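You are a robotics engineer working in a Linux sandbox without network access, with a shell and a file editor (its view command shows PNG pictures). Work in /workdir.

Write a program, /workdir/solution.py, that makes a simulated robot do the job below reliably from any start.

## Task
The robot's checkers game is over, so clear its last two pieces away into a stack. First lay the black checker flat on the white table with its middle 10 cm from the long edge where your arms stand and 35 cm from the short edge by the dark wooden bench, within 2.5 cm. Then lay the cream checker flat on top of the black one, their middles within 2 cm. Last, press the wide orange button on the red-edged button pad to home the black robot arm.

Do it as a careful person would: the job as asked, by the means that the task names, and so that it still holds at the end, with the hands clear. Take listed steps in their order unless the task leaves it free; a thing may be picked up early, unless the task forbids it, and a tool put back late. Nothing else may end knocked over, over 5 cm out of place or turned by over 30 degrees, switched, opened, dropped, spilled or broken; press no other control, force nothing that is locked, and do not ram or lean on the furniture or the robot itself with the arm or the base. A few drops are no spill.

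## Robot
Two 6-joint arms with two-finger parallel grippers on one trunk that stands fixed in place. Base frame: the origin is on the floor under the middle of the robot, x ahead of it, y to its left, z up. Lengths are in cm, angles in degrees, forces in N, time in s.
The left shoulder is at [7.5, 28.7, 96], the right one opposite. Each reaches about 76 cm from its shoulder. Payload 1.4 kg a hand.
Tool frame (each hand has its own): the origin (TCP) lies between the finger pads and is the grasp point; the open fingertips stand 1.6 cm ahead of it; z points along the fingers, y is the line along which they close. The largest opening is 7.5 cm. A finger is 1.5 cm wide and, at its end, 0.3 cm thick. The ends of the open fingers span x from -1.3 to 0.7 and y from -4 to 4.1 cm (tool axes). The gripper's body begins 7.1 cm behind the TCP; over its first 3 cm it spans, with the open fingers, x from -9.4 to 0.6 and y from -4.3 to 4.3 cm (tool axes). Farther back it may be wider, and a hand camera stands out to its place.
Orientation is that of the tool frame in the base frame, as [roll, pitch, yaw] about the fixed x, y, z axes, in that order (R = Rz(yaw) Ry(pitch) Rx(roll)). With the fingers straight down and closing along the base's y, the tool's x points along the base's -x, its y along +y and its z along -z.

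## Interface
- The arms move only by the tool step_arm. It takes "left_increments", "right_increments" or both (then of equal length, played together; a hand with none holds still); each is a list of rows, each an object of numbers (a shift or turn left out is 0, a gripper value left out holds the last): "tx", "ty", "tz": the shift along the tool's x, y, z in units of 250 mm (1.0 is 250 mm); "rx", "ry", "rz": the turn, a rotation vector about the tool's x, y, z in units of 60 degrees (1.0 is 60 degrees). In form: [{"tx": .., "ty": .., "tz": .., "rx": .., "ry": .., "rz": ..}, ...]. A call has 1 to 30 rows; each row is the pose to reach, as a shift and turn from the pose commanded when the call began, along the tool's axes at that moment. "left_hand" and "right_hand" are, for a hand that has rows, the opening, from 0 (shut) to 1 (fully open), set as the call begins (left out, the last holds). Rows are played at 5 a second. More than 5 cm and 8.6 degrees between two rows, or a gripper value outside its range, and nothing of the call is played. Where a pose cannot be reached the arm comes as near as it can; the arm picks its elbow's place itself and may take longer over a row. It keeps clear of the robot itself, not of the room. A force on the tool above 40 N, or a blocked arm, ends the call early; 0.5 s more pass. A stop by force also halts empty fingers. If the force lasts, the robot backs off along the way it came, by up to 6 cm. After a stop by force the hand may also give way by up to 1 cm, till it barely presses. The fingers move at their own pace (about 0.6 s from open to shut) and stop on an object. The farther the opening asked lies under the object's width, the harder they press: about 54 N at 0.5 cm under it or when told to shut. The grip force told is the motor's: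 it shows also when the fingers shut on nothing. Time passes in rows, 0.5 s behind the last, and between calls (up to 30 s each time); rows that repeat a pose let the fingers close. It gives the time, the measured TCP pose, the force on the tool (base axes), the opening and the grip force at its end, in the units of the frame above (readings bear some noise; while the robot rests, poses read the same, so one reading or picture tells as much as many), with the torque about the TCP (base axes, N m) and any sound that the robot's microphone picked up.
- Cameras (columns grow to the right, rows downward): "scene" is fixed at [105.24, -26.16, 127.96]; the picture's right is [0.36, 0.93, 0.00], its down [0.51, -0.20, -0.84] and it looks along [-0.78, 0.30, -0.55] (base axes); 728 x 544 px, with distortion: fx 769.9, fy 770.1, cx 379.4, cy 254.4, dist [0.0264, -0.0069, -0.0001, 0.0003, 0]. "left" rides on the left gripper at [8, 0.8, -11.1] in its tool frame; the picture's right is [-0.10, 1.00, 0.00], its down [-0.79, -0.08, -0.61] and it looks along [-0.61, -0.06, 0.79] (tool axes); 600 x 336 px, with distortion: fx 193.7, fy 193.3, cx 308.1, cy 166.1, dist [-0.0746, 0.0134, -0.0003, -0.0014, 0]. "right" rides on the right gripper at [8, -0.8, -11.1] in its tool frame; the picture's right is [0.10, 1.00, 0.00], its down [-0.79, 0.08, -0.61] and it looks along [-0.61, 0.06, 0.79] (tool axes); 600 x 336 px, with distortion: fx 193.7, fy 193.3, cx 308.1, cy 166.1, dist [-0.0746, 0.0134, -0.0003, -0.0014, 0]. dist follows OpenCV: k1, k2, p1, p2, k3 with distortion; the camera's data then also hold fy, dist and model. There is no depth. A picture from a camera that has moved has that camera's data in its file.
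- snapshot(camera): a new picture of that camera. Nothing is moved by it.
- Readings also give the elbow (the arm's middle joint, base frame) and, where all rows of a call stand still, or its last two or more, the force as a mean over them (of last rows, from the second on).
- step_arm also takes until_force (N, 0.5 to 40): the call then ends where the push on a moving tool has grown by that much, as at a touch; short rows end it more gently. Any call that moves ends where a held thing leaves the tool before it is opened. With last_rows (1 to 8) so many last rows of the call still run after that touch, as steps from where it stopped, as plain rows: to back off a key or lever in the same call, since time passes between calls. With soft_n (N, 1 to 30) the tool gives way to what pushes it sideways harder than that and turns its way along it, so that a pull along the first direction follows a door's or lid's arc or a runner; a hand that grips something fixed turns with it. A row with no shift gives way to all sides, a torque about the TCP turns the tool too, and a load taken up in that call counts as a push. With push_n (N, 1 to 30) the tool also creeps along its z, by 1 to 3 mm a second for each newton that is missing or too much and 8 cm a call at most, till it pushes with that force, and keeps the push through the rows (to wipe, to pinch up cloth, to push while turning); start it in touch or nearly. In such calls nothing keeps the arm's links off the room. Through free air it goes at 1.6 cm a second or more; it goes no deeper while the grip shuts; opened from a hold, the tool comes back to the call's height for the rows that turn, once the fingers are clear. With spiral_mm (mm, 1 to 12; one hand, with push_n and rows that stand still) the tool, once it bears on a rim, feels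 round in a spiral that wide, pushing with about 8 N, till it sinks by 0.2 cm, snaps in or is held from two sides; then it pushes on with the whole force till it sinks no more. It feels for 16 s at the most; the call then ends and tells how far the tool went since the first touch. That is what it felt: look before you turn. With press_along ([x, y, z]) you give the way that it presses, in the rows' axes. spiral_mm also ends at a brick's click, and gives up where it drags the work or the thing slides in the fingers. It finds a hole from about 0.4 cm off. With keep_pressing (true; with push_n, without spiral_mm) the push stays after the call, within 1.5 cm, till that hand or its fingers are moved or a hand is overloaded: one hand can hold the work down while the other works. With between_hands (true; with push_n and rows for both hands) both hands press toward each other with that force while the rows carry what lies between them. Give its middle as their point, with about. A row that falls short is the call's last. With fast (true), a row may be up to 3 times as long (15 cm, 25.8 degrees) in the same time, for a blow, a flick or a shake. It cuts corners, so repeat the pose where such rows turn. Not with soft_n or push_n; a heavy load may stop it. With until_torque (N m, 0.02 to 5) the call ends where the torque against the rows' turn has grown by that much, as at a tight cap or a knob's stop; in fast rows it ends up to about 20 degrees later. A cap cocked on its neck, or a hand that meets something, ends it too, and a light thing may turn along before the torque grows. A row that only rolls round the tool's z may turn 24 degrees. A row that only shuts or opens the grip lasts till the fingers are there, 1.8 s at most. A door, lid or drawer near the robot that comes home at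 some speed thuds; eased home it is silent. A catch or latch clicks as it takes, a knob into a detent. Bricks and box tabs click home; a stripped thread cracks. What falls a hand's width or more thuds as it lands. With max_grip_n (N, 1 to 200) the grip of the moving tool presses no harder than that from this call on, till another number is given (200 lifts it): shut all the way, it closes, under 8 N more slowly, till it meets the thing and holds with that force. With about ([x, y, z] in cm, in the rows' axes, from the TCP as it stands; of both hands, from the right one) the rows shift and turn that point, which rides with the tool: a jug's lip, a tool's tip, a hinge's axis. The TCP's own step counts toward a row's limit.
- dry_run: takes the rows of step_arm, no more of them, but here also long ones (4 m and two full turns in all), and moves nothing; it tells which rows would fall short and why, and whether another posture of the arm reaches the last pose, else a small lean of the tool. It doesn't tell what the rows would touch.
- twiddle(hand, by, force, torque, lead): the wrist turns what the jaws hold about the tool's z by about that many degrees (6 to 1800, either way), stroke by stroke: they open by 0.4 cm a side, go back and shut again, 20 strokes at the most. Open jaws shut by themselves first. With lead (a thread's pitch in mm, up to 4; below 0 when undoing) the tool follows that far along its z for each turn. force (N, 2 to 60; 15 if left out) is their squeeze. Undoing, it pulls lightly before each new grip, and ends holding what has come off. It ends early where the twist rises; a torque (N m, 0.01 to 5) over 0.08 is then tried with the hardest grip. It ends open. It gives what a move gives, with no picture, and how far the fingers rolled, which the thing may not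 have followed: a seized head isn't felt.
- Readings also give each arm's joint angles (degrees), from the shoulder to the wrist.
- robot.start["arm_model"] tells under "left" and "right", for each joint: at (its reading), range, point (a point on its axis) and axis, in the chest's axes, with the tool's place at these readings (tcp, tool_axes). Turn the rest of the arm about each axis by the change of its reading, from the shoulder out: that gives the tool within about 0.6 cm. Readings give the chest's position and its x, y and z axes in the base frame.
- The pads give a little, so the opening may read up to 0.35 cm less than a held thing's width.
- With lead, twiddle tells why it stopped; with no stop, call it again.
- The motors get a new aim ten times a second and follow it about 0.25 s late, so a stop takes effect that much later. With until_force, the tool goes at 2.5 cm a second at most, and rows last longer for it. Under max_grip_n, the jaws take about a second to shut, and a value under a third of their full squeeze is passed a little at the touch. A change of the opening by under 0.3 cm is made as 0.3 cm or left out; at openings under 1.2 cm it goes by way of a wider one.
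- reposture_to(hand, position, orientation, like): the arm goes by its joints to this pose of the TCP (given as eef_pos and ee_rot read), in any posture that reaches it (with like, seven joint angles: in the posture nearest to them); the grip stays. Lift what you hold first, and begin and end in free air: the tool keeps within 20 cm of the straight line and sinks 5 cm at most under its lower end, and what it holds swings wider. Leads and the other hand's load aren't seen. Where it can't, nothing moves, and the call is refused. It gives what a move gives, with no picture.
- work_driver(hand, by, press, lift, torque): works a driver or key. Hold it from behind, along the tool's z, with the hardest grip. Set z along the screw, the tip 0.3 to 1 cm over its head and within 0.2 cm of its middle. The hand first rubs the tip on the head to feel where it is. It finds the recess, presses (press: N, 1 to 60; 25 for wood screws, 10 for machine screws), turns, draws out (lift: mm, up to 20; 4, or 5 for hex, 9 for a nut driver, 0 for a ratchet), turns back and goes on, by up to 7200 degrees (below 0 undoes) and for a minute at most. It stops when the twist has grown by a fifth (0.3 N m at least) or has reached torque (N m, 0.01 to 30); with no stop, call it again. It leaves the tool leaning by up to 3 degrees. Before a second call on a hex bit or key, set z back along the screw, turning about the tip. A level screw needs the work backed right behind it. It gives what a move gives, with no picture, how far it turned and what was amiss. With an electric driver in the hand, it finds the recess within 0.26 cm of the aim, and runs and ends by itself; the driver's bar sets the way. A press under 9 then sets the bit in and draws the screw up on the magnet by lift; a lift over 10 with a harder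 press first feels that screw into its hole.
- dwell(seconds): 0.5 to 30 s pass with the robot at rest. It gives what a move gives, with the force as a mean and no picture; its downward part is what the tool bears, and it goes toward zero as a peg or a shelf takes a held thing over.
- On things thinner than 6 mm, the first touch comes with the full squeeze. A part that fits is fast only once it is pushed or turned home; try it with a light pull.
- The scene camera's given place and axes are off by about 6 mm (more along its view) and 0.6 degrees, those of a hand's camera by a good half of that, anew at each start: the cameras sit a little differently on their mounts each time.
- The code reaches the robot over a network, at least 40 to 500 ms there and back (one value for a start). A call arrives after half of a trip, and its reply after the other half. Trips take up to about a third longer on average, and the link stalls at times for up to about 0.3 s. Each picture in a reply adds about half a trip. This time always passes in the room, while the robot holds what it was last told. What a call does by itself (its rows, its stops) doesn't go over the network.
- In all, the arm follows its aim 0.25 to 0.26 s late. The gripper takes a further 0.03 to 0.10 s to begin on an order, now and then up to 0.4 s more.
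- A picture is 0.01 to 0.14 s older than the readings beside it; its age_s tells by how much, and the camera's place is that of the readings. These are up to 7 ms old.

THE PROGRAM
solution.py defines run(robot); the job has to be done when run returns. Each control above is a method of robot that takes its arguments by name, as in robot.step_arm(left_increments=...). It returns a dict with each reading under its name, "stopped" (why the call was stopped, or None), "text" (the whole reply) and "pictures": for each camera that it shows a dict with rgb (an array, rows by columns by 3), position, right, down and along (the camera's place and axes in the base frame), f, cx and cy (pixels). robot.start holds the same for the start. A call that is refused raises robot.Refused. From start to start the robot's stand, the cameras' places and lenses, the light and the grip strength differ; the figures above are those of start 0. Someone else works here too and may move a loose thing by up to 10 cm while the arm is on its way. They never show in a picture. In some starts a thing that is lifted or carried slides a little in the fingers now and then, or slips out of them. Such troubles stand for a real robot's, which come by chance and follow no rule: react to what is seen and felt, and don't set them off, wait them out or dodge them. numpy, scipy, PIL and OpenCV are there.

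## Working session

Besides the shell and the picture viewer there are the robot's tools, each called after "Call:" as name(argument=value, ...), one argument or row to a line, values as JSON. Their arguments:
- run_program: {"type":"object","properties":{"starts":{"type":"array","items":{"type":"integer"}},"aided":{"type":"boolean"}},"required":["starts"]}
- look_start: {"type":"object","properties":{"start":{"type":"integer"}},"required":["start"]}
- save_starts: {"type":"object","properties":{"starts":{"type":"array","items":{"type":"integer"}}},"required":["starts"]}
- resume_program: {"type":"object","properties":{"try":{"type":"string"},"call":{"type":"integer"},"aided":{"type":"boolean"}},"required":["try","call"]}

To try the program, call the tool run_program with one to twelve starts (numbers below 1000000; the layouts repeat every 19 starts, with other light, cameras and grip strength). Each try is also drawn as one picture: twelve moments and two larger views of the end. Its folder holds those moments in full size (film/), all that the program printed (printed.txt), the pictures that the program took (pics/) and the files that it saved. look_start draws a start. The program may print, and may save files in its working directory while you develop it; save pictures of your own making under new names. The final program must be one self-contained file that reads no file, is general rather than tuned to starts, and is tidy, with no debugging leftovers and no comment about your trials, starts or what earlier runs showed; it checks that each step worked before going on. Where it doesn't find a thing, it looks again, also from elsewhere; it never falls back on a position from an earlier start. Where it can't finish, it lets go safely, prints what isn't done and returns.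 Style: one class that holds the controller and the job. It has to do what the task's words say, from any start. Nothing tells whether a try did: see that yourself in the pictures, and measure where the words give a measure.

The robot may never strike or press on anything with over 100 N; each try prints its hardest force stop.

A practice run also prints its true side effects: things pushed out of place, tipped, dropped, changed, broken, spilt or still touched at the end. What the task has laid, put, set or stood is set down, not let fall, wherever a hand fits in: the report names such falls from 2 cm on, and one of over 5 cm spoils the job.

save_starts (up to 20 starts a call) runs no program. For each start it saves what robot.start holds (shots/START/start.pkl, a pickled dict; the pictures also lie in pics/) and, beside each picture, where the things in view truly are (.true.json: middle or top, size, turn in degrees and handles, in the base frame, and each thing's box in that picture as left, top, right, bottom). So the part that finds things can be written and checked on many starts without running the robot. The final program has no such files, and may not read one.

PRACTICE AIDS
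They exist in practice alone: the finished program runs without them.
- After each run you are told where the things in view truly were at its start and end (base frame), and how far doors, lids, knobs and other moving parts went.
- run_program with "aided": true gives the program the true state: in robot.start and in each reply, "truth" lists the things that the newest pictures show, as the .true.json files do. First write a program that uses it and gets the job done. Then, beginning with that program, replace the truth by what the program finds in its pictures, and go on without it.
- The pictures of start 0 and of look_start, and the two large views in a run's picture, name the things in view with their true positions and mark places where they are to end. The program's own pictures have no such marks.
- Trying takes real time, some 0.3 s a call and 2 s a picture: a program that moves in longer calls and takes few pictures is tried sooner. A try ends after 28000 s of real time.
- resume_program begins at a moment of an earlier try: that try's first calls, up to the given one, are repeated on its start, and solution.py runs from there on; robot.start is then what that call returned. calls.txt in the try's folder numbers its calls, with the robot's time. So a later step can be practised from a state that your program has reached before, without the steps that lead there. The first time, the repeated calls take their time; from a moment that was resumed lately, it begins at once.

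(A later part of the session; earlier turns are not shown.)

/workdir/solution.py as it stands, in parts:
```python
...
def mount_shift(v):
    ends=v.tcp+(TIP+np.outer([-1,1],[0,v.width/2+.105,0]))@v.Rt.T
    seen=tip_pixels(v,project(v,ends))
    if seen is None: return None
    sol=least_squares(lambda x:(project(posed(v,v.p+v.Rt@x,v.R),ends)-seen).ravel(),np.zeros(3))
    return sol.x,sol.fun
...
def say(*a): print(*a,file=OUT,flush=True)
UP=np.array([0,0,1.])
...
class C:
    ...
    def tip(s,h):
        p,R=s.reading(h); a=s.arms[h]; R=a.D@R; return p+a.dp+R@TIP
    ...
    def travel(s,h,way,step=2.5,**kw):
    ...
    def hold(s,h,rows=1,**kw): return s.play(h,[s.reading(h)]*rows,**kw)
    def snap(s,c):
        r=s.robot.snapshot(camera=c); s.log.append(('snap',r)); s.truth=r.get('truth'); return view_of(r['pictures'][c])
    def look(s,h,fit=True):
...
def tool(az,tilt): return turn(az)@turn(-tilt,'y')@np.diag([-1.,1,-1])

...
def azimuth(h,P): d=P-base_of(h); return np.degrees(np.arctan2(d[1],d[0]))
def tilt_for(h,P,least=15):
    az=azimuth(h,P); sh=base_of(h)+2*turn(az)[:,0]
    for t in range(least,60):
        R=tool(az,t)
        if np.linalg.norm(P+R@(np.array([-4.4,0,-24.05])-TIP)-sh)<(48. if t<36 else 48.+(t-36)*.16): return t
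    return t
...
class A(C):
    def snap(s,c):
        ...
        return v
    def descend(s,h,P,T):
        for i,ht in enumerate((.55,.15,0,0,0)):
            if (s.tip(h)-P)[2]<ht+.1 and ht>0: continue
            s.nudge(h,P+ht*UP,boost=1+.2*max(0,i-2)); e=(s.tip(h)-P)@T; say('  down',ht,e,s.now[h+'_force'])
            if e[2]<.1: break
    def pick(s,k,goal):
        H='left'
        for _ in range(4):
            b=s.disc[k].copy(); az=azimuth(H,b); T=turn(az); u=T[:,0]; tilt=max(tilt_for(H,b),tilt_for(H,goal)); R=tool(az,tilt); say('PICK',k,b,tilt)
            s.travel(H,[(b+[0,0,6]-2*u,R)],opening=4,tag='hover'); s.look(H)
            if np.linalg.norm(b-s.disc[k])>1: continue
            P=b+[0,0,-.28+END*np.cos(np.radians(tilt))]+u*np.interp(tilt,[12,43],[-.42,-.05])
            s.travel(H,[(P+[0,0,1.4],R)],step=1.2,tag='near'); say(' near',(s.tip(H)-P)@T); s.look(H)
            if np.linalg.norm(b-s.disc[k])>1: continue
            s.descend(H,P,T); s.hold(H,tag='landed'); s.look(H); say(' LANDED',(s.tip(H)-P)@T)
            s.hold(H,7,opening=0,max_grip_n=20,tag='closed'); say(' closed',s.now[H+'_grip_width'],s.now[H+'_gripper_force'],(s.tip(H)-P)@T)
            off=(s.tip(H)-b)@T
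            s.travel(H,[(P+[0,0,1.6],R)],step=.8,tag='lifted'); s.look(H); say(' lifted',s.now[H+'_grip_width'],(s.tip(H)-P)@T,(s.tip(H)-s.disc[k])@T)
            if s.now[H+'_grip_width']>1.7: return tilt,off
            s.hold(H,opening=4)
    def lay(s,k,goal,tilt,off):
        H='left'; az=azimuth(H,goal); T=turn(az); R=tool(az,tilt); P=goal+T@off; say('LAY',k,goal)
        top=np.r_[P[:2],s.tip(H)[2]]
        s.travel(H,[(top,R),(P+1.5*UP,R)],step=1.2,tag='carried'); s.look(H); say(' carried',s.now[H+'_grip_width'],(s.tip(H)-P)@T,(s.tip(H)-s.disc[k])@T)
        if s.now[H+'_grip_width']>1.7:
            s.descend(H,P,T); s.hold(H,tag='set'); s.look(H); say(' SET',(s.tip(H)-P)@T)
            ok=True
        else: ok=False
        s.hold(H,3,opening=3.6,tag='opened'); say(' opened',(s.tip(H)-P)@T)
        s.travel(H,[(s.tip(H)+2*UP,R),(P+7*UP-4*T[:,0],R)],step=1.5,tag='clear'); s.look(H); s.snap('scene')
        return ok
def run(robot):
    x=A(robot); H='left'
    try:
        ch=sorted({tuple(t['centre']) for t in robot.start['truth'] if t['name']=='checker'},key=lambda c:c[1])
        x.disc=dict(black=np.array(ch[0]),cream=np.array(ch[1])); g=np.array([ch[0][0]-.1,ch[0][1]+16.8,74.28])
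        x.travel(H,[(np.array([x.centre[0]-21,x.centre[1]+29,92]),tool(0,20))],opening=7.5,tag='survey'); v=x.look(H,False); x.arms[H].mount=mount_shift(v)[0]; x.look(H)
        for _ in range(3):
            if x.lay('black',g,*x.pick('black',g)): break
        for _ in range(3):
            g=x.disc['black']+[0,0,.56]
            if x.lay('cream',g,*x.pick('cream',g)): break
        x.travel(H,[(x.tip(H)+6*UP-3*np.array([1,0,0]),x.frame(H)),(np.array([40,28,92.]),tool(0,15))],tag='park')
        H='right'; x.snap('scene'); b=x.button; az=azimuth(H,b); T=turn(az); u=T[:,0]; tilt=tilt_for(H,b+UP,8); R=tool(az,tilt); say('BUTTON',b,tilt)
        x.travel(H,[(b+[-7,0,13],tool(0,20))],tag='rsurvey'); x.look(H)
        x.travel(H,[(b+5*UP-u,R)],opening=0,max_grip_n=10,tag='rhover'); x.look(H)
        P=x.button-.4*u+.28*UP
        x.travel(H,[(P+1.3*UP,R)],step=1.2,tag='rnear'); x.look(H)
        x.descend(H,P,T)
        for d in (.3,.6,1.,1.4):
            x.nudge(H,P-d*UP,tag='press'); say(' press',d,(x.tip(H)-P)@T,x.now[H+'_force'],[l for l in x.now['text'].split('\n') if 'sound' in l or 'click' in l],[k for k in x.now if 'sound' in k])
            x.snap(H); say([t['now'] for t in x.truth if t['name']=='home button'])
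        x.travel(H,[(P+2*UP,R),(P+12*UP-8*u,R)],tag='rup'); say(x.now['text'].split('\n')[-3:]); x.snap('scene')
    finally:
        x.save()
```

View /workdir/work/z.png

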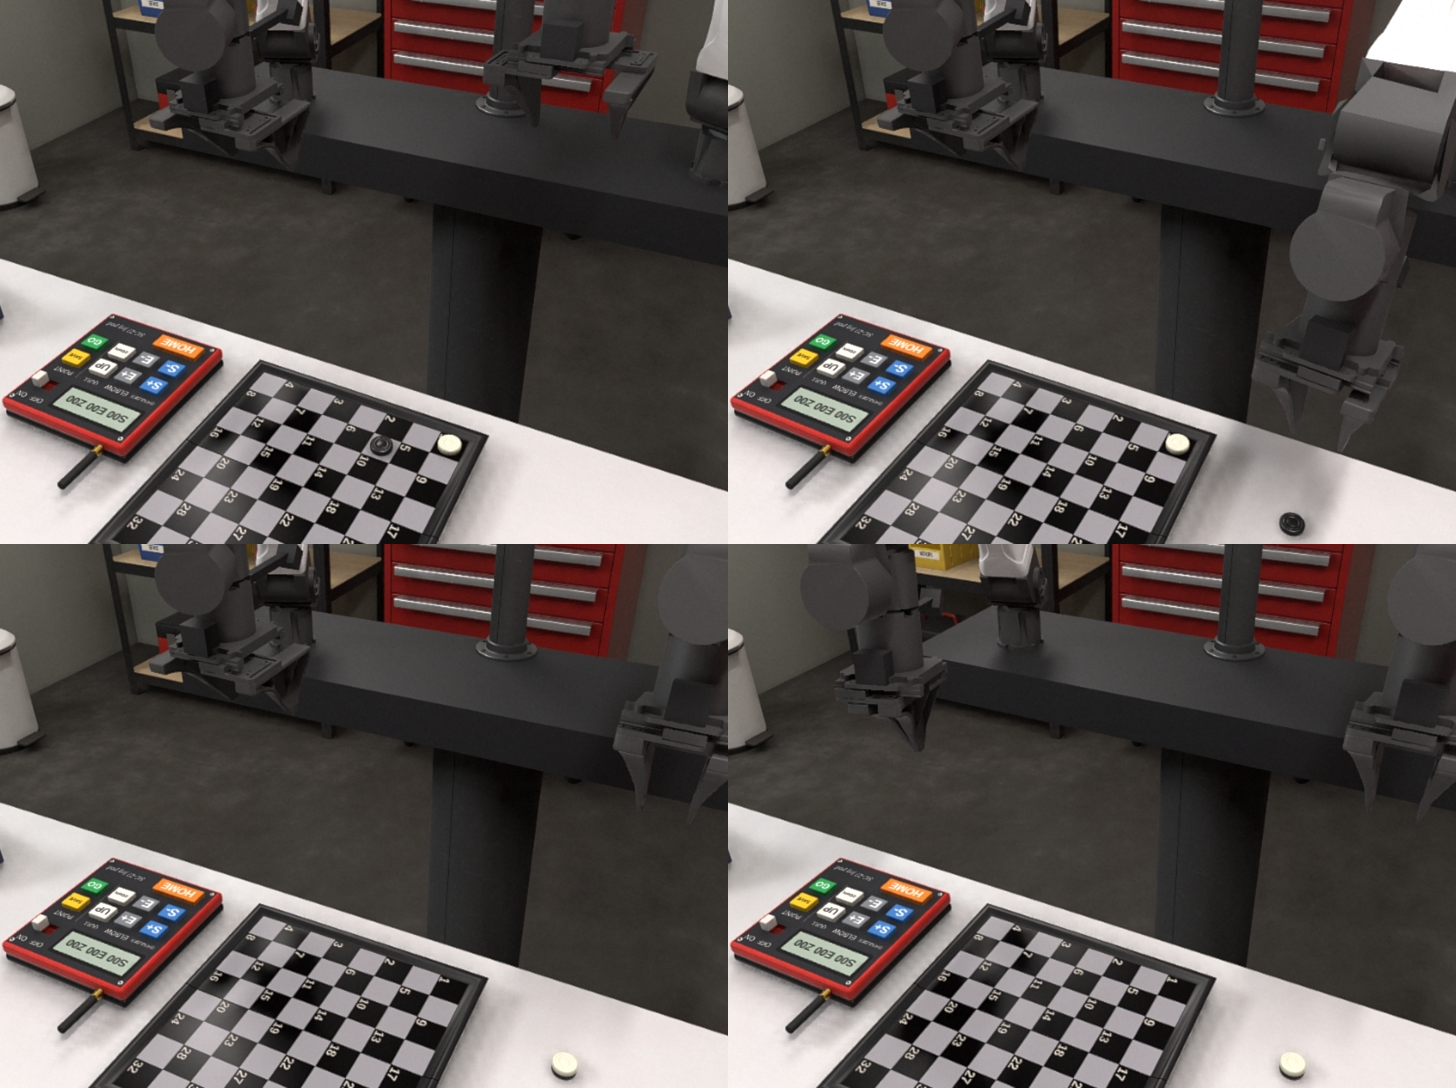

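```bash
cd /workdir; python - <<'E'
s=open('solution.py').read()
s=s.replace("""        x.travel(H,[(np.array([x.centre[0]-21,x.centre[1]+29,92]),tool(0,20))],opening=7.5,tag='survey'); v=x.look(H,False); x.arms[H].mount=mount_shift(v)[0]; x.look(H)
""","""        x.travel(H,[(np.array([x.centre[0]-21,x.centre[1]+29,92]),tool(0,20))],opening=7.5,tag='survey'); x.look(H)
        x.calibrate(H,[(g+[-4,3,8],tool(azimuth(H,g),tilt_for(H,g))),(g+[-4,7,8],tool(0,tilt_for(H,g)))])
""")
s=s.replace("""        x.travel(H,[(b+[-7,0,13],tool(0,20))],tag='rsurvey'); x.look(H)
        x.travel(H,[(b+5*UP-u,R)],opening=0,max_grip_n=10,tag='rhover'); x.look(H)""","""        x.calibrate(H,[(b+[-7,0,13],tool(0,20)),(b+[-4,0,15],tool(0,30)),(b+[-4,-8,12],tool(-10,30))]); x.snap('scene'); b=x.button
        x.travel(H,[(b+5*UP-u,R)],opening=0,tag='rhover'); x.look(H)""")
s=s.replace("tilt=tilt_for(H,b+UP,8)","tilt=tilt_for(H,b+UP,22)")
s=s.replace("""            x.snap(H); say([t['now'] for t in x.truth if t['name']=='home button'])
""","""            if 'click' in x.now['text']: break
""")
s=s.replace("""    def descend(s,h,P,T):""","""    def calibrate(s,h,poses):
        top=0
        for pose in poses:
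            s.travel(h,[pose],opening=7.5,tag='calib'); v=s.look(h,False); top=v.grey=np.maximum(top,v.grey)
            m=mount_shift(v); say('MOUNT',h,m)
            if m and np.abs(m[1]).max()<1.1 and np.linalg.norm(m[0])<1: s.arms[h].mount=m[0]; break
        s.look(h)
    def descend(s,h,P,T):""")
s=s.replace("P+[0,0,1.6],R)],step=.8","P+[0,0,2.0],R)],step=.8")
s=s.replace("""            if np.linalg.norm(b-s.disc[k])>1: continue""","""            if np.linalg.norm(b-s.disc[k])>1: say('MOVED'); s.travel(H,[(s.tip(H)+3*UP,R)],tag='back'); s.snap('scene'); continue""")
s=s.replace("        else: ok=False\n","        else: ok=False; say('SLIPPED')\n")
s=s.replace("""            s.hold(H,opening=4)
""","""            s.hold(H,opening=4); say('MISSED')
""")
open('solution.py','w').write(s)
E
cp solution.py work/aided1.py
```

```text
(no output)
```

Call:
run_program(
  starts=[20,21,22,23,24,25,26,27],
  aided=true,
)

```text
start 20: the program ran to its end; ended at 94 s after 73 calls; force stops 0; side effects: none; picture: runs/009_start20/film.png
truly, at the start (base frame, cm): checker middle [50.1, 13.2, 76.1], turned 0.0 degrees; white table top [80.3, 1.0, 74.0], turned 0.0 degrees; checker middle [47.3, 18.7, 76.1], turned 0.0 degrees; home button middle [47.5, -11.5, 76.8], slid to -0.0 (shut 0.0, open 0.2); shoulder minus button middle [50.6, -9.9, 76.8], slid to -0.0 (shut 0.0, open 0.2); elbow minus button middle [50.6, -13.1, 76.8], slid to -0.0 (shut 0.0, open 0.2); down button middle [50.6, -16.3, 76.8], slid to -0.0 (shut 0.0, open 0.2); shoulder plus button middle [53.3, -9.9, 76.8], slid to -0.0 (shut 0.0, open 0.2); elbow plus button middle [53.3, -13.1, 76.8], slid to -0.0 (shut 0.0, open 0.2); go button middle [50.6, -19.9, 76.8],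 slid to -0.0 (shut 0.0, open 0.2); up button middle [53.3, -16.3, 76.8], slid to -0.0 (shut 0.0, open 0.2); button pad middle [55.5, -15.0, 75.3], turned -90.0 degrees; save button middle [53.3, -19.9, 76.8], slid to -0.0 (shut 0.0, open 0.2); checkers board middle [50.7, 9.0, 75.0], turned 0.0 degrees; button pad power switch middle [57.3, -20.6, 77.0], slid to 1.2 (shut 0.0, open 1.2); checkers board folding half middle [63.4, 9.0, 75.4], turned to 0.0 degrees (shut 180.0, open 0.0)
truly, at the end (base frame, cm): checker middle [50.2, 30.1, 74.3], turned 20.0 degrees; white table top [80.3, 1.0, 74.0], turned 0.0 degrees; checker middle [50.2, 30.0, 74.8], turned 14.0 degrees; home button middle [47.5, -11.5, 76.8], slid to -0.0 (shut 0.0, open 0.2); elbow minus button middle [50.6, -13.1, 76.8], slid to -0.0 (shut 0.0, open 0.2); down button middle [50.6, -16.3, 76.8], slid to -0.0 (shut 0.0, open 0.2); shoulder minus button middle [50.6, -9.9, 76.8], slid to -0.0 (shut 0.0, open 0.2); go button middle [50.6, -19.9, 76.8], slid to -0.0 (shut 0.0, open 0.2); elbow plus button middle [53.3, -13.1, 76.8], slid to -0.0 (shut 0.0, open 0.2); up button middle [53.3, -16.3, 76.8], slid to -0.0 (shut 0.0, open 0.2); shoulder plus button middle [53.3, -9.9, 76.8], slid to -0.0 (shut 0.0, open 0.2); save button middle [53.3, -19.9, 76.8], slid to -0.0 (shut 0.0, open 0.2); button pad middle [55.5, -15.0, 75.3], turned -90.0 degrees; button pad power switch middle [57.3, -20.6, 77.0], slid to 1.2 (shut 0.0, open 1.2); checkers board middle [50.9, 9.1, 75.0], turned -1.0 degrees; game clock rocker middle [50.5, -43.7, 80.0], turned to -5.0 degrees (shut -5.0, open 5.0)
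truly, parts that move: home button slides from 0 (shut) to 2 (open) mm: -0 at the start, -0 to 2.4 on the way, -0 at the end; shoulder minus button slides from 0 (shut) to 2 (open) mm: -0 at the start, -0 to -0 on the way, -0 at the end; elbow minus button slides from 0 (shut) to 2 (open) mm: -0 at the start, -0 to -0 on the way, -0 at the end; down button slides from 0 (shut) to 2 (open) mm: -0 at the start, -0 to -0 on the way, -0 at the end; shoulder plus button slides from 0 (shut) to 2 (open) mm: -0 at the start, -0 to -0 on the way, -0 at the end; elbow plus button slides from 0 (shut) to 2 (open) mm: -0 at the start, -0 to -0 on the way, -0 at the end; go button slides from 0 (shut) to 2 (open) mm: -0 at the start, -0 to -0 on the way, -0 at the end; up button slides from 0 (shut) to 2 (open) mm: -0 at the start, -0 to -0 on the way, -0 at the end

start 21: the program ran to its end; ended at 69 s after 72 calls; force stops 0; side effects: none; picture: runs/009_start21/film.png
truly, at the start (base frame, cm): checker middle [50.1, 3.2, 76.1], turned 0.0 degrees; white table top [80.3, -9.0, 74.0], turned 0.0 degrees; checker middle [47.3, 8.7, 76.1], turned 0.0 degrees; home button middle [47.5, -21.5, 76.8], slid to -0.0 (shut 0.0, open 0.2); shoulder minus button middle [50.6, -19.9, 76.8], slid to -0.0 (shut 0.0, open 0.2); elbow minus button middle [50.6, -23.1, 76.8], slid to -0.0 (shut 0.0, open 0.2); down button middle [50.6, -26.3, 76.8], slid to -0.0 (shut 0.0, open 0.2); shoulder plus button middle [53.3, -19.9, 76.8], slid to -0.0 (shut 0.0, open 0.2); elbow plus button middle [53.3, -23.1, 76.8], slid to -0.0 (shut 0.0, open 0.2); go button middle [50.6, -29.9, 76.8], slid to -0.0 (shut 0.0, open 0.2); up button middle [53.3, -26.3, 76.8],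 slid to -0.0 (shut 0.0, open 0.2); button pad middle [55.5, -25.0, 75.3], turned -90.0 degrees; save button middle [53.3, -29.9, 76.8], slid to -0.0 (shut 0.0, open 0.2); button pad power switch middle [57.3, -30.6, 77.0], slid to 1.2 (shut 0.0, open 1.2); checkers board middle [50.7, -1.0, 75.0], turned 0.0 degrees; checkers board folding half middle [63.4, -1.0, 75.4], turned to 0.0 degrees (shut 180.0, open 0.0)
truly, at the end (base frame, cm): checker middle [49.7, 19.7, 74.3], turned 20.0 degrees; checker middle [49.2, 19.1, 74.8], turned 16.0 degrees; home button middle [47.5, -21.5, 76.8], slid to -0.0 (shut 0.0, open 0.2); elbow minus button middle [50.6, -23.1, 76.8], slid to -0.0 (shut 0.0, open 0.2); down button middle [50.6, -26.3, 76.8], slid to -0.0 (shut 0.0, open 0.2); shoulder minus button middle [50.6, -19.9, 76.8], slid to -0.0 (shut 0.0, open 0.2); go button middle [50.6, -29.9, 76.8], slid to -0.0 (shut 0.0, open 0.2); elbow plus button middle [53.3, -23.1, 76.8], slid to -0.0 (shut 0.0, open 0.2); up button middle [53.3, -26.3, 76.8], slid to -0.0 (shut 0.0, open 0.2); shoulder plus button middle [53.3, -19.9, 76.8], slid to -0.0 (shut 0.0, open 0.2); button pad middle [55.5, -25.0, 75.3], turned -90.0 degrees; save button middle [53.3, -29.9, 76.8], slid to -0.0 (shut 0.0, open 0.2); button pad power switch middle [57.3, -30.6, 77.0], slid to 1.2 (shut 0.0, open 1.2); checkers board middle [50.5, -1.5, 75.0], turned 1.0 degrees; game clock power switch middle [57.7, -48.2, 76.2], slid to 1.2 (shut 0.0, open 1.2); game clock rocker middle [50.5, -53.7, 80.0], turned to -5.0 degrees (shut -5.0, open 5.0)
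truly, parts that move: home button slides from 0 (shut) to 2 (open) mm: -0 at the start, -0 to 2.5 on the way, -0 at the end; shoulder minus button slides from 0 (shut) to 2 (open) mm: -0 at the start, -0 to -0 on the way, -0 at the end; elbow minus button slides from 0 (shut) to 2 (open) mm: -0 at the start, -0 to -0 on the way, -0 at the end; down button slides from 0 (shut) to 2 (open) mm: -0 at the start, -0 to -0 on the way, -0 at the end; shoulder plus button slides from 0 (shut) to 2 (open) mm: -0 at the start, -0 to -0 on the way, -0 at the end; elbow plus button slides from 0 (shut) to 2 (open) mm: -0 at the start, -0 to -0 on the way, -0 at the end; go button slides from 0 (shut) to 2 (open) mm: -0 at the start, -0 to -0 on the way, -0 at the end; up button slides from 0 (shut) to 2 (open) mm: -0 at the start, -0 to -0 on the way, -0 at the end

start 22: the program ran to its end; ended at 79 s after 77 calls; force stops 0; side effects: none; picture: runs/009_start22/film.png
truly, at the start (base frame, cm): checker middle [55.1, 8.2, 76.1], turned 0.0 degrees; white table top [85.3, -4.0, 74.0], turned 0.0 degrees; checker middle [52.3, 13.7, 76.1], turned 0.0 degrees; home button middle [52.5, -16.5, 76.8], slid to -0.0 (shut 0.0, open 0.2); checkers board middle [55.7, 4.0, 75.0], turned 0.0 degrees; shoulder minus button middle [55.6, -14.9, 76.8], slid to -0.0 (shut 0.0, open 0.2); elbow minus button middle [55.6, -18.1, 76.8], slid to -0.0 (shut 0.0, open 0.2); down button middle [55.6, -21.3, 76.8], slid to -0.0 (shut 0.0, open 0.2); shoulder plus button middle [58.3, -14.9, 76.8], slid to -0.0 (shut 0.0, open 0.2); elbow plus button middle [58.3, -18.1, 76.8], slid to -0.0 (shut 0.0, open 0.2); go button middle [55.6, -24.9, 76.8], slid to -0.0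 (shut 0.0, open 0.2); up button middle [58.3, -21.3, 76.8], slid to -0.0 (shut 0.0, open 0.2); button pad middle [60.5, -20.0, 75.3], turned -90.0 degrees; save button middle [58.3, -24.9, 76.8], slid to -0.0 (shut 0.0, open 0.2); checkers board folding half middle [68.4, 4.0, 75.4], turned to 0.0 degrees (shut 180.0, open 0.0)
truly, at the end (base frame, cm): checker middle [55.1, 24.7, 74.3], turned 18.0 degrees; white table top [85.3, -4.0, 74.0], turned 0.0 degrees; checker middle [55.0, 24.4, 74.8], turned 13.0 degrees; home button middle [52.5, -16.5, 76.8], slid to -0.0 (shut 0.0, open 0.2); elbow minus button middle [55.6, -18.1, 76.8], slid to -0.0 (shut 0.0, open 0.2); down button middle [55.6, -21.3, 76.8], slid to -0.0 (shut 0.0, open 0.2); shoulder minus button middle [55.6, -14.9, 76.8], slid to -0.0 (shut 0.0, open 0.2); go button middle [55.6, -24.9, 76.8], slid to -0.0 (shut 0.0, open 0.2); elbow plus button middle [58.3, -18.1, 76.8], slid to -0.0 (shut 0.0, open 0.2); up button middle [58.3, -21.3, 76.8], slid to -0.0 (shut 0.0, open 0.2); shoulder plus button middle [58.3, -14.9, 76.8], slid to -0.0 (shut 0.0, open 0.2); button pad middle [60.5, -20.0, 75.3], turned -90.0 degrees; save button middle [58.3, -24.9, 76.8], slid to -0.0 (shut 0.0, open 0.2); button pad power switch middle [62.3, -25.6, 77.0], slid to 1.2 (shut 0.0, open 1.2); checkers board middle [55.8, 3.8, 75.0], turned 0.0 degrees; game clock rocker middle [55.5, -48.7, 80.0], turned to -5.0 degrees (shut -5.0, open 5.0)
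truly, parts that move: home button slides from 0 (shut) to 2 (open) mm: -0 at the start, -0 to 2.2 on the way, -0 at the end; shoulder minus button slides from 0 (shut) to 2 (open) mm: -0 at the start, -0 to -0 on the way, -0 at the end; elbow minus button slides from 0 (shut) to 2 (open) mm: -0 at the start, -0 to -0 on the way, -0 at the end; down button slides from 0 (shut) to 2 (open) mm: -0 at the start, -0 to -0 on the way, -0 at the end; shoulder plus button slides from 0 (shut) to 2 (open) mm: -0 at the start, -0 to -0 on the way, -0 at the end; elbow plus button slides from 0 (shut) to 2 (open) mm: -0 at the start, -0 to -0 on the way, -0 at the end; go button slides from 0 (shut) to 2 (open) mm: -0 at the start, -0 to -0 on the way, -0 at the end; up button slides from 0 (shut) to 2 (open) mm: -0 at the start, -0 to -0 on the way, -0 at the end

start 23: the program ran to its end; ended at 99 s after 77 calls; force stops 0; side effects: none; picture: runs/009_start23/film.png
truly, at the start (base frame, cm): checker middle [55.1, 13.2, 76.1], turned 0.0 degrees; checker middle [52.3, 18.7, 76.1], turned 0.0 degrees; home button middle [52.5, -11.5, 76.8], slid to -0.0 (shut 0.0, open 0.2); shoulder minus button middle [55.6, -9.9, 76.8], slid to -0.0 (shut 0.0, open 0.2); elbow minus button middle [55.6, -13.1, 76.8], slid to -0.0 (shut 0.0, open 0.2); down button middle [55.6, -16.3, 76.8], slid to -0.0 (shut 0.0, open 0.2); shoulder plus button middle [58.3, -9.9, 76.8], slid to -0.0 (shut 0.0, open 0.2); elbow plus button middle [58.3, -13.1, 76.8], slid to -0.0 (shut 0.0, open 0.2); go button middle [55.6, -19.9, 76.8], slid to -0.0 (shut 0.0, open 0.2); up button middle [58.3, -16.3, 76.8], slid to -0.0 (shut 0.0, open 0.2); button pad middle [60.5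, -15.0, 75.3], turned -90.0 degrees; checkers board middle [55.7, 9.0, 75.0], turned 0.0 degrees; save button middle [58.3, -19.9, 76.8], slid to -0.0 (shut 0.0, open 0.2); button pad power switch middle [62.3, -20.6, 77.0], slid to 1.2 (shut 0.0, open 1.2); checkers board folding half middle [68.4, 9.0, 75.4], turned to 0.0 degrees (shut 180.0, open 0.0)
truly, at the end (base frame, cm): checker middle [54.8, 29.3, 74.3], turned 18.0 degrees; white table top [85.3, 1.0, 74.0], turned 0.0 degrees; checker middle [54.8, 29.1, 74.8], turned 13.0 degrees; home button middle [52.5, -11.5, 76.8], slid to -0.0 (shut 0.0, open 0.2); elbow minus button middle [55.6, -13.1, 76.8], slid to -0.0 (shut 0.0, open 0.2); down button middle [55.6, -16.3, 76.8], slid to -0.0 (shut 0.0, open 0.2); shoulder minus button middle [55.6, -9.9, 76.8], slid to -0.0 (shut 0.0, open 0.2); go button middle [55.6, -19.9, 76.8], slid to -0.0 (shut 0.0, open 0.2); elbow plus button middle [58.3, -13.1, 76.8], slid to -0.0 (shut 0.0, open 0.2); up button middle [58.3, -16.3, 76.8], slid to -0.0 (shut 0.0, open 0.2); shoulder plus button middle [58.3, -9.9, 76.8], slid to -0.0 (shut 0.0, open 0.2); save button middle [58.3, -19.9, 76.8], slid to -0.0 (shut 0.0, open 0.2); button pad middle [60.5, -15.0, 75.3], turned -90.0 degrees; button pad power switch middle [62.3, -20.6, 77.0], slid to 1.2 (shut 0.0, open 1.2); checkers board middle [55.6, 9.0, 75.0], turned 0.0 degrees; game clock rocker middle [55.5, -43.7, 80.0], turned to -5.0 degrees (shut -5.0, open 5.0)
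truly, parts that move: home button slides from 0 (shut) to 2 (open) mm: -0 at the start, -0 to 2.5 on the way, -0 at the end; shoulder minus button slides from 0 (shut) to 2 (open) mm: -0 at the start, -0 to -0 on the way, -0 at the end; elbow minus button slides from 0 (shut) to 2 (open) mm: -0 at the start, -0 to -0 on the way, -0 at the end; down button slides from 0 (shut) to 2 (open) mm: -0 at the start, -0 to -0 on the way, -0 at the end; shoulder plus button slides from 0 (shut) to 2 (open) mm: -0 at the start, -0 to -0 on the way, -0 at the end; elbow plus button slides from 0 (shut) to 2 (open) mm: -0 at the start, -0 to -0 on the way, -0 at the end; go button slides from 0 (shut) to 2 (open) mm: -0 at the start, -0 to -0 on the way, -0 at the end; up button slides from 0 (shut) to 2 (open) mm: -0 at the start, -0 to -0 on the way, -0 at the end

start 24: the program crashed; ended at 82 s after 61 calls; force stops 0; side effects: none; picture: runs/009_start24/film.png
truly, at the start (base frame, cm): checker middle [60.1, 3.2, 76.1], turned 0.0 degrees; checker middle [57.3, 8.7, 76.1], turned 0.0 degrees; home button middle [57.5, -21.5, 76.8], slid to -0.0 (shut 0.0, open 0.2); checkers board middle [60.7, -1.0, 75.0], turned 0.0 degrees; shoulder minus button middle [60.6, -19.9, 76.8], slid to -0.0 (shut 0.0, open 0.2); elbow minus button middle [60.6, -23.1, 76.8], slid to -0.0 (shut 0.0, open 0.2); down button middle [60.6, -26.3, 76.8], slid to -0.0 (shut 0.0, open 0.2); shoulder plus button middle [63.3, -19.9, 76.8], slid to -0.0 (shut 0.0, open 0.2); go button middle [60.6, -29.9, 76.8], slid to -0.0 (shut 0.0, open 0.2); elbow plus button middle [63.3, -23.1, 76.8], slid to -0.0 (shut 0.0, open 0.2); up button middle [63.3, -26.3, 76.8],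 slid to -0.0 (shut 0.0, open 0.2); button pad middle [65.5, -25.0, 75.3], turned -90.0 degrees; save button middle [63.3, -29.9, 76.8], slid to -0.0 (shut 0.0, open 0.2); checkers board folding half middle [73.4, -1.0, 75.4], turned to 0.0 degrees (shut 180.0, open 0.0)
truly, at the end (base frame, cm): checker middle [61.4, 2.7, 76.1], turned 0.0 degrees; checker middle [57.5, 8.9, 76.1], turned 0.0 degrees; home button middle [57.5, -21.5, 76.8], slid to -0.0 (shut 0.0, open 0.2); checkers board middle [60.9, -0.8, 75.0], turned 0.0 degrees; checkers board folding half middle [73.6, -0.9, 75.4], turned to 0.0 degrees (shut 180.0, open 0.0); shoulder minus button middle [60.6, -19.9, 76.8], slid to -0.0 (shut 0.0, open 0.2); shoulder plus button middle [63.3, -19.9, 76.8], slid to -0.0 (shut 0.0, open 0.2); elbow minus button middle [60.6, -23.1, 76.8], slid to -0.0 (shut 0.0, open 0.2); elbow plus button middle [63.3, -23.1, 76.8], slid to -0.0 (shut 0.0, open 0.2); button pad middle [65.5, -25.0, 75.3], turned -90.0 degrees; down button middle [60.6, -26.3, 76.8], slid to -0.0 (shut 0.0, open 0.2); up button middle [63.3, -26.3, 76.8], slid to -0.0 (shut 0.0, open 0.2); go button middle [60.6, -29.9, 76.8], slid to -0.0 (shut 0.0, open 0.2); save button middle [63.3, -29.9, 76.8], slid to -0.0 (shut 0.0, open 0.2); button pad power switch middle [67.3, -30.6, 77.0], slid to 1.2 (shut 0.0, open 1.2)
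truly, parts that move: home button slides from 0 (shut) to 2 (open) mm: -0 at the start, -0 to -0 on the way, -0 at the end; shoulder minus button slides from 0 (shut) to 2 (open) mm: -0 at the start, -0 to -0 on the way, -0 at the end; elbow minus button slides from 0 (shut) to 2 (open) mm: -0 at the start, -0 to -0 on the way, -0 at the end; down button slides from 0 (shut) to 2 (open) mm: -0 at the start, -0 to -0 on the way, -0 at the end; shoulder plus button slides from 0 (shut) to 2 (open) mm: -0 at the start, -0 to -0 on the way, -0 at the end; go button slides from 0 (shut) to 2 (open) mm: -0 at the start, -0 to -0 on the way, -0 at the end; elbow plus button slides from 0 (shut) to 2 (open) mm: -0 at the start, -0 to -0 on the way, -0 at the end; up button slides from 0 (shut) to 2 (open) mm: -0 at the start, -0 to -0 on the way, -0 at the end
Traceback (most recent call last):
  File "solution.py", line 286, in run
    if x.lay('black',g,*x.pick('black',g)): break
       ~~~~~^^^^^^^^^^^^^^^^^^^^^^^^^^^^^^
TypeError: Value after * must be an iterable, not NoneType

start 25: the program crashed; ended at 105 s after 86 calls; force stops 0; side effects: none; picture: runs/009_start25/film.png
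truly, at the start (base frame, cm): checker middle [60.1, 8.2, 76.1], turned 0.0 degrees; white table top [90.3, -4.0, 74.0], turned 0.0 degrees; checker middle [57.3, 13.7, 76.1], turned 0.0 degrees; home button middle [57.5, -16.5, 76.8], slid to -0.0 (shut 0.0, open 0.2); shoulder minus button middle [60.6, -14.9, 76.8], slid to -0.0 (shut 0.0, open 0.2); elbow minus button middle [60.6, -18.1, 76.8], slid to -0.0 (shut 0.0, open 0.2); down button middle [60.6, -21.3, 76.8], slid to -0.0 (shut 0.0, open 0.2); checkers board middle [60.7, 4.0, 75.0], turned 0.0 degrees; shoulder plus button middle [63.3, -14.9, 76.8], slid to -0.0 (shut 0.0, open 0.2); go button middle [60.6, -24.9, 76.8], slid to -0.0 (shut 0.0, open 0.2); elbow plus button middle [63.3, -18.1, 76.8], slid to -0.0 (shut 0.0, open 0.2); up button middle [63.3, -21.3, 76.8], slid to -0.0 (shut 0.0, open 0.2); button pad middle [65.5, -20.0, 75.3], turned -90.0 degrees; save button middle [63.3, -24.9, 76.8], slid to -0.0 (shut 0.0, open 0.2); button pad power switch middle [67.3, -25.6, 77.0], slid to 1.2 (shut 0.0, open 1.2)
truly, at the end (base frame, cm): checker middle [62.6, 23.9, 74.3], turned 16.0 degrees; white table top [90.3, -4.0, 74.0], turned 0.0 degrees; checker middle [57.4, 13.7, 76.1], turned 0.0 degrees; home button middle [57.5, -16.5, 76.8], slid to -0.0 (shut 0.0, open 0.2); checkers board middle [60.8, 4.0, 75.0], turned 0.0 degrees; checkers board folding half middle [73.5, 4.0, 75.4], turned to 0.0 degrees (shut 180.0, open 0.0); shoulder minus button middle [60.6, -14.9, 76.8], slid to -0.0 (shut 0.0, open 0.2); shoulder plus button middle [63.3, -14.9, 76.8], slid to -0.0 (shut 0.0, open 0.2); elbow minus button middle [60.6, -18.1, 76.8], slid to -0.0 (shut 0.0, open 0.2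); elbow plus button middle [63.3, -18.1, 76.8], slid to -0.0 (shut 0.0, open 0.2); button pad middle [65.5, -20.0, 75.3], turned -90.0 degrees; down button middle [60.6, -21.3, 76.8], slid to -0.0 (shut 0.0, open 0.2); up button middle [63.3, -21.3, 76.8], slid to -0.0 (shut 0.0, open 0.2); go button middle [60.6, -24.9, 76.8], slid to -0.0 (shut 0.0, open 0.2); save button middle [63.3, -24.9, 76.8], slid to -0.0 (shut 0.0, open 0.2); button pad power switch middle [67.3, -25.6, 77.0], slid to 1.2 (shut 0.0, open 1.2)
truly, parts that move: home button slides from 0 (shut) to 2 (open) mm: -0 at the start, -0 to -0 on the way, -0 at the end; shoulder minus button slides from 0 (shut) to 2 (open) mm: -0 at the start, -0 to -0 on the way, -0 at the end; elbow minus button slides from 0 (shut) to 2 (open) mm: -0 at the start, -0 to -0 on the way, -0 at the end; down button slides from 0 (shut) to 2 (open) mm: -0 at the start, -0 to -0 on the way, -0 at the end; shoulder plus button slides from 0 (shut) to 2 (open) mm: -0 at the start, -0 to -0 on the way, -0 at the end; go button slides from 0 (shut) to 2 (open) mm: -0 at the start, -0 to -0 on the way, -0 at the end; elbow plus button slides from 0 (shut) to 2 (open) mm: -0 at the start, -0 to -0 on the way, -0 at the end; up button slides from 0 (shut) to 2 (open) mm: -0 at the start, -0 to -0 on the way, -0 at the end
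Traceback (most recent call last):
  File "solution.py", line 289, in run
    if x.lay('cream',g,*x.pick('cream',g)): break
       ~~~~~^^^^^^^^^^^^^^^^^^^^^^^^^^^^^^
TypeError: Value after * must be an iterable, not NoneType

start 26: the program ran to its end; ended at 106 s after 76 calls; force stops 0; side effects: none; picture: runs/009_start26/film.png
truly, at the start (base frame, cm): checker middle [50.1, -1.8, 76.1], turned 0.0 degrees; white table top [80.3, -14.0, 74.0], turned 0.0 degrees; checker middle [47.3, 3.7, 76.1], turned 0.0 degrees; home button middle [47.5, -26.5, 76.8], slid to -0.0 (shut 0.0, open 0.2); shoulder minus button middle [50.6, -24.9, 76.8], slid to -0.0 (shut 0.0, open 0.2); elbow minus button middle [50.6, -28.1, 76.8], slid to -0.0 (shut 0.0, open 0.2); down button middle [50.6, -31.3, 76.8], slid to -0.0 (shut 0.0, open 0.2); shoulder plus button middle [53.3, -24.9, 76.8], slid to -0.0 (shut 0.0, open 0.2); elbow plus button middle [53.3, -28.1, 76.8], slid to -0.0 (shut 0.0, open 0.2); up button middle [53.3, -31.3, 76.8], slid to -0.0 (shut 0.0, open 0.2); go button middle [50.6, -34.9, 76.8], slid to -0.0 (shut 0.0, open 0.2); button pad middle [55.5, -30.0, 75.3], turned -90.0 degrees; save button middle [53.3, -34.9, 76.8], slid to -0.0 (shut 0.0, open 0.2); button pad power switch middle [57.3, -35.6, 77.0], slid to 1.2 (shut 0.0, open 1.2); checkers board middle [50.7, -6.0, 75.0], turned 0.0 degrees; checkers board folding half middle [63.4, -6.0, 75.4], turned to 0.0 degrees (shut 180.0, open 0.0)
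truly, at the end (base frame, cm): checker middle [49.8, 14.7, 74.3], turned 15.0 degrees; checker middle [49.7, 14.1, 74.8], turned 14.0 degrees; home button middle [47.5, -26.5, 76.8], slid to -0.0 (shut 0.0, open 0.2); elbow minus button middle [50.6, -28.1, 76.8], slid to -0.0 (shut 0.0, open 0.2); shoulder minus button middle [50.6, -24.9, 76.8], slid to -0.0 (shut 0.0, open 0.2); down button middle [50.6, -31.3, 76.8], slid to -0.0 (shut 0.0, open 0.2); go button middle [50.6, -34.9, 76.8], slid to -0.0 (shut 0.0, open 0.2); elbow plus button middle [53.3, -28.1, 76.8], slid to -0.0 (shut 0.0, open 0.2); shoulder plus button middle [53.3, -24.9, 76.8], slid to -0.0 (shut 0.0, open 0.2); up button middle [53.3, -31.3, 76.8], slid to -0.0 (shut 0.0, open 0.2); button pad middle [55.5, -30.0, 75.3], turned -90.0 degrees; save button middle [53.3, -34.9, 76.8], slid to -0.0 (shut 0.0, open 0.2); button pad power switch middle [57.3, -35.6, 77.0], slid to 1.2 (shut 0.0, open 1.2); checkers board middle [50.4, -6.1, 75.0], turned 1.0 degrees; game clock rocker middle [50.5, -58.7, 80.0], turned to -5.0 degrees (shut -5.0, open 5.0); game clock power switch middle [57.7, -53.2, 76.2], slid to 1.2 (shut 0.0, open 1.2)
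truly, parts that move: home button slides from 0 (shut) to 2 (open) mm: -0 at the start, -0 to 2.5 on the way, -0 at the end; shoulder minus button slides from 0 (shut) to 2 (open) mm: -0 at the start, -0 to -0 on the way, -0 at the end; elbow minus button slides from 0 (shut) to 2 (open) mm: -0 at the start, -0 to -0 on the way, -0 at the end; down button slides from 0 (shut) to 2 (open) mm: -0 at the start, -0 to -0 on the way, -0 at the end; shoulder plus button slides from 0 (shut) to 2 (open) mm: -0 at the start, -0 to -0 on the way, -0 at the end; elbow plus button slides from 0 (shut) to 2 (open) mm: -0 at the start, -0 to -0 on the way, -0 at the end; up button slides from 0 (shut) to 2 (open) mm: -0 at the start, -0 to -0 on the way, -0 at the end; go button slides from 0 (shut) to 2 (open) mm: -0 at the start, -0 to -0 on the way, -0 at the end

start 27: the program ran to its end; ended at 88 s after 74 calls; force stops 0; side effects: none; picture: runs/009_start27/film.png
truly, at the start (base frame, cm): checker middle [60.1, -6.8, 76.1], turned 0.0 degrees; checker middle [57.3, -1.3, 76.1], turned 0.0 degrees; home button middle [57.5, -31.5, 76.8], slid to -0.0 (shut 0.0, open 0.2); shoulder minus button middle [60.6, -29.9, 76.8], slid to -0.0 (shut 0.0, open 0.2); checkers board middle [60.7, -11.0, 75.0], turned 0.0 degrees; elbow minus button middle [60.6, -33.1, 76.8], slid to -0.0 (shut 0.0, open 0.2); shoulder plus button middle [63.3, -29.9, 76.8], slid to -0.0 (shut 0.0, open 0.2); down button middle [60.6, -36.3, 76.8], slid to -0.0 (shut 0.0, open 0.2); elbow plus button middle [63.3, -33.1, 76.8], slid to -0.0 (shut 0.0, open 0.2); go button middle [60.6, -39.9, 76.8], slid to -0.0 (shut 0.0, open 0.2); button pad middle [65.5, -35.0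, 75.3], turned -90.0 degrees; up button middle [63.3, -36.3, 76.8], slid to -0.0 (shut 0.0, open 0.2); save button middle [63.3, -39.9, 76.8], slid to -0.0 (shut 0.0, open 0.2); button pad power switch middle [67.3, -40.6, 77.0], slid to 1.2 (shut 0.0, open 1.2); checkers board folding half middle [73.4, -11.0, 75.4], turned to 0.0 degrees (shut 180.0, open 0.0)
truly, at the end (base frame, cm): checker middle [59.6, 9.8, 74.3], turned 14.0 degrees; white table top [90.3, -19.0, 74.0], turned 0.0 degrees; checker middle [59.2, 9.6, 74.8], turned 11.0 degrees; home button middle [57.5, -31.5, 76.8], slid to -0.0 (shut 0.0, open 0.2); shoulder minus button middle [60.6, -29.9, 76.8], slid to -0.0 (shut 0.0, open 0.2); elbow minus button middle [60.6, -33.1, 76.8], slid to -0.0 (shut 0.0, open 0.2); down button middle [60.6, -36.3, 76.8], slid to -0.0 (shut 0.0, open 0.2); shoulder plus button middle [63.3, -29.9, 76.8], slid to -0.0 (shut 0.0, open 0.2); elbow plus button middle [63.3, -33.1, 76.8], slid to -0.0 (shut 0.0, open 0.2); go button middle [60.6, -39.9, 76.8], slid to -0.0 (shut 0.0, open 0.2); up button middle [63.3, -36.3, 76.8], slid to -0.0 (shut 0.0, open 0.2); button pad middle [65.5, -35.0, 75.3], turned -90.0 degrees; save button middle [63.3, -39.9, 76.8], slid to -0.0 (shut 0.0, open 0.2); button pad power switch middle [67.3, -40.6, 77.0], slid to 1.2 (shut 0.0, open 1.2); checkers board middle [60.6, -10.9, 75.0], turned 0.0 degrees; checkers board folding half middle [73.3, -10.9, 75.4], turned to 0.0 degrees (shut 180.0, open 0.0)
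truly, parts that move: home button slides from 0 (shut) to 2 (open) mm: -0 at the start, -0 to 2.3 on the way, -0 at the end; shoulder minus button slides from 0 (shut) to 2 (open) mm: -0 at the start, -0 to -0 on the way, -0 at the end; elbow minus button slides from 0 (shut) to 2 (open) mm: -0 at the start, -0 to -0 on the way, -0 at the end; shoulder plus button slides from 0 (shut) to 2 (open) mm: -0 at the start, -0 to -0 on the way, -0 at the end; down button slides from 0 (shut) to 2 (open) mm: -0 at the start, -0 to -0 on the way, -0 at the end; elbow plus button slides from 0 (shut) to 2 (open) mm: -0 at the start, -0 to -0 on the way, -0 at the end; go button slides from 0 (shut) to 2 (open) mm: -0 at the start, -0 to -0 on the way, -0 at the end; up button slides from 0 (shut) to 2 (open) mm: -0 at the start, -0 to -0 on the way, -0 at the end
```

```bash
cd /workdir; grep -H -E "MOUNT|MOVED|SLIPPED|MISSED|STOP" runs/009_*/out.txt | sed 's/runs.009_//; s/.out.txt//; s/array//g' | cut -c1-150; echo; sed 's/\[(.\(chec\|butt\).*//' runs/009_start24/out.txt | head -42 | cut -c1-160
```

```text
start20:MOUNT left (([-0.16,  0.02,  0.7 ]), ([ 0.03,  0.31, -0.02, -0.3 ]))
start20:MOUNT right None
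start20:MOUNT right (([ 0.02, -0.23,  0.65]), ([-0.01,  0.17,  0.01, -0.17]))
start21:MOUNT left (([0.07, 0.04, 0.3 ]), ([ 0.01,  0.09, -0.01, -0.09]))
start21:MOUNT right None
start21:MOUNT right (([-0.51, -0.17,  0.1 ]), ([ 0.01, -0.1 , -0.01,  0.1 ]))
start22:MOUNT left (([-0.36, -0.01,  0.28]), ([ 0.03,  0.29, -0.02, -0.29]))
start22:MOUNT right None
start22:MOUNT right None
start22:MOUNT right (([-0.19,  0.42,  0.11]), ([-0.03,  0.38,  0.03, -0.39]))
start23:MOUNT left (([-0.23,  0.2 ,  0.36]), ([ 0.01,  0.12, -0.01, -0.12]))
start23:MOUNT right None
start23:MOUNT right (([-0.01,  0.21,  0.39]), ([ 0.02, -0.25, -0.02,  0.26]))
start24:MOUNT left None
start24:MOUNT left (([-0.67, -0.13,  1.06]), ([ 0.01,  0.15, -0.01, -0.15]))
start24:MISSED
start24:MISSED
start24:MISSED
start24:MISSED
start25:MOUNT left None
start25:MOUNT left (([-0.42,  0.32,  0.64]), ([ 0.02,  0.2 , -0.02, -0.19]))
start25:MISSED
start25:MISSED
start25:MISSED
start25:MISSED
start26:MOUNT left (([-0.79,  0.62,  1.26]), ([ 0.49,  5.52, -0.42, -5.33]))
start26:MOUNT left (([0.4 , 0.28, 0.06]), ([ 0.01,  0.06, -0.  , -0.06]))
start26:MOUNT right None
start26:MOUNT right None
start26:MOUNT right None
start27:MOUNT left (([-1.52,  0.24,  1.61]), ([ 0.69,  7.39, -0.56, -7.14]))
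start27:MOUNT left (([-0.11, -0.17,  0.27]), ([-0.05, -0.6 ,  0.05,  0.58]))
start27:MOUNT right None
start27:MOUNT right None
start27:MOUNT right (([-0.15,  0.17,  0.01]), ([-0.01,  0.14,  0.01, -0.15]))

   truth left [([60.1, 3.2, 76.1], 0), ([57.3, 8.7, 76.1], 0)] 
   look (293, 327) [ 0.34 -0.18 -0.41] [ 1.01  1.43 -0.16]
   truth left [([60.1, 3.2, 76.1], 0), ([57.3, 8.7, 76.1], 0)] 
MOUNT left None
   truth left [([60.1, 3.2, 76.1], 0), ([57.3, 8.7, 76.1], 0)] 
MOUNT left (array([-0.67, -0.13,  1.06]), array([ 0.01,  0.15, -0.01, -0.15]))
   truth left [([60.1, 3.2, 76.1], 0), ([57.3, 8.7, 76.1], 0)] 
   look (319, 351) [ 0.45 -0.09 -0.72] [ 0.71  1.69 -0.32]
PICK black [60.1  3.2 76.1] 35
   truth left [([60.1, 3.2, 76.1], 0), ([57.3, 8.7, 76.1], 0)] 
   look (311, 350) [ 0.76  0.08 -0.85] [1.66 1.08 0.2 ]
 near [-0.14  0.16  1.46]
   truth left [([60.1, 3.2, 76.1], 0), ([57.3, 8.7, 76.1], 0)] 
   look (237, 267) [ 0.73 -0.03 -0.91] [ 1.59  1.05 -0.03]
  down 0.55 [ 0.07 -0.    0.96] [-6.5, 3.4, 1.5]
  down 0.15 [-0.01 -0.    0.33] [-2.9, 0.4, 1.7]
  down 0 [-0.    0.11  0.06] [4.8, -2.5, 0.6]
   truth left [([60.1, 3.2, 76.1], 0), ([57.3, 8.7, 76.1], 0)] 
   look (209, 239) [ 0.68 -0.11 -0.94] [ 1.61  1.1  -0.07]
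 LANDED [0.01 0.04 0.08]
 closed 1.29 0.0 [-0.    0.02  0.06]
   truth left [([60.1, 3.2, 76.1], 0), ([57.3, 8.7, 76.1], 0)] 
   look (252, 275) [ 0.71  0.01 -1.04] [1.61 1.13 0.11]
 lifted 0.0 [-0.2   0.02  1.5 ] [-0.35  0.02  1.45]
MISSED
PICK black [60.1  3.2 76.1] 35
   truth left [([60.1, 3.2, 76.1], 0), ([57.3, 8.7, 76.1], 0)] 
   look (292, 340) [ 0.66 -0.13 -0.96] [1.69 1.14 0.01]
 near [-0.01 -0.12  1.47]
   truth left [([60.1, 3.2, 76.1], 0), ([57.3, 8.7, 76.1], 0)] 
   look (241, 269) [ 0.71 -0.02 -0.94] [1.51 1.07 0.02]
  down 0.55 [ 0.18 -0.07  0.84] [0.2, -0.7, 1.3]
  down 0.15 [ 0.09 -0.01  0.36] [-0.6, 0.2, 2.0]
  down 0 [ 0.08 -0.    0.27] [-3.2, 1.2, 2.9]
  down 0 [-0.03  0.03 -0.08] [-2.2, 0.7, 1.3]
   truth left [([60.1, 3.2, 76.1], 0), ([57.3, 8.7, 76.1], 0)] 
   look (201, 232) [ 0.7  -0.07 -0.95] [1.56 1.12 0.04]
 LANDED [-0.05 -0.01 -0.16]
 closed 1.35 0.2 [-0.07 -0.07 -0.15]
   truth left [([60.7, 3.0, 76.1], 0), ([57.4, 8.7, 76.1], 0)] 
   look (246, 272) [ 0.59 -0.07 -1.05] [1.58 1.15 0.11]
 lifted 0.0 [-0.29 -0.07  1.48] [-1.06 -0.16  1.43]
```

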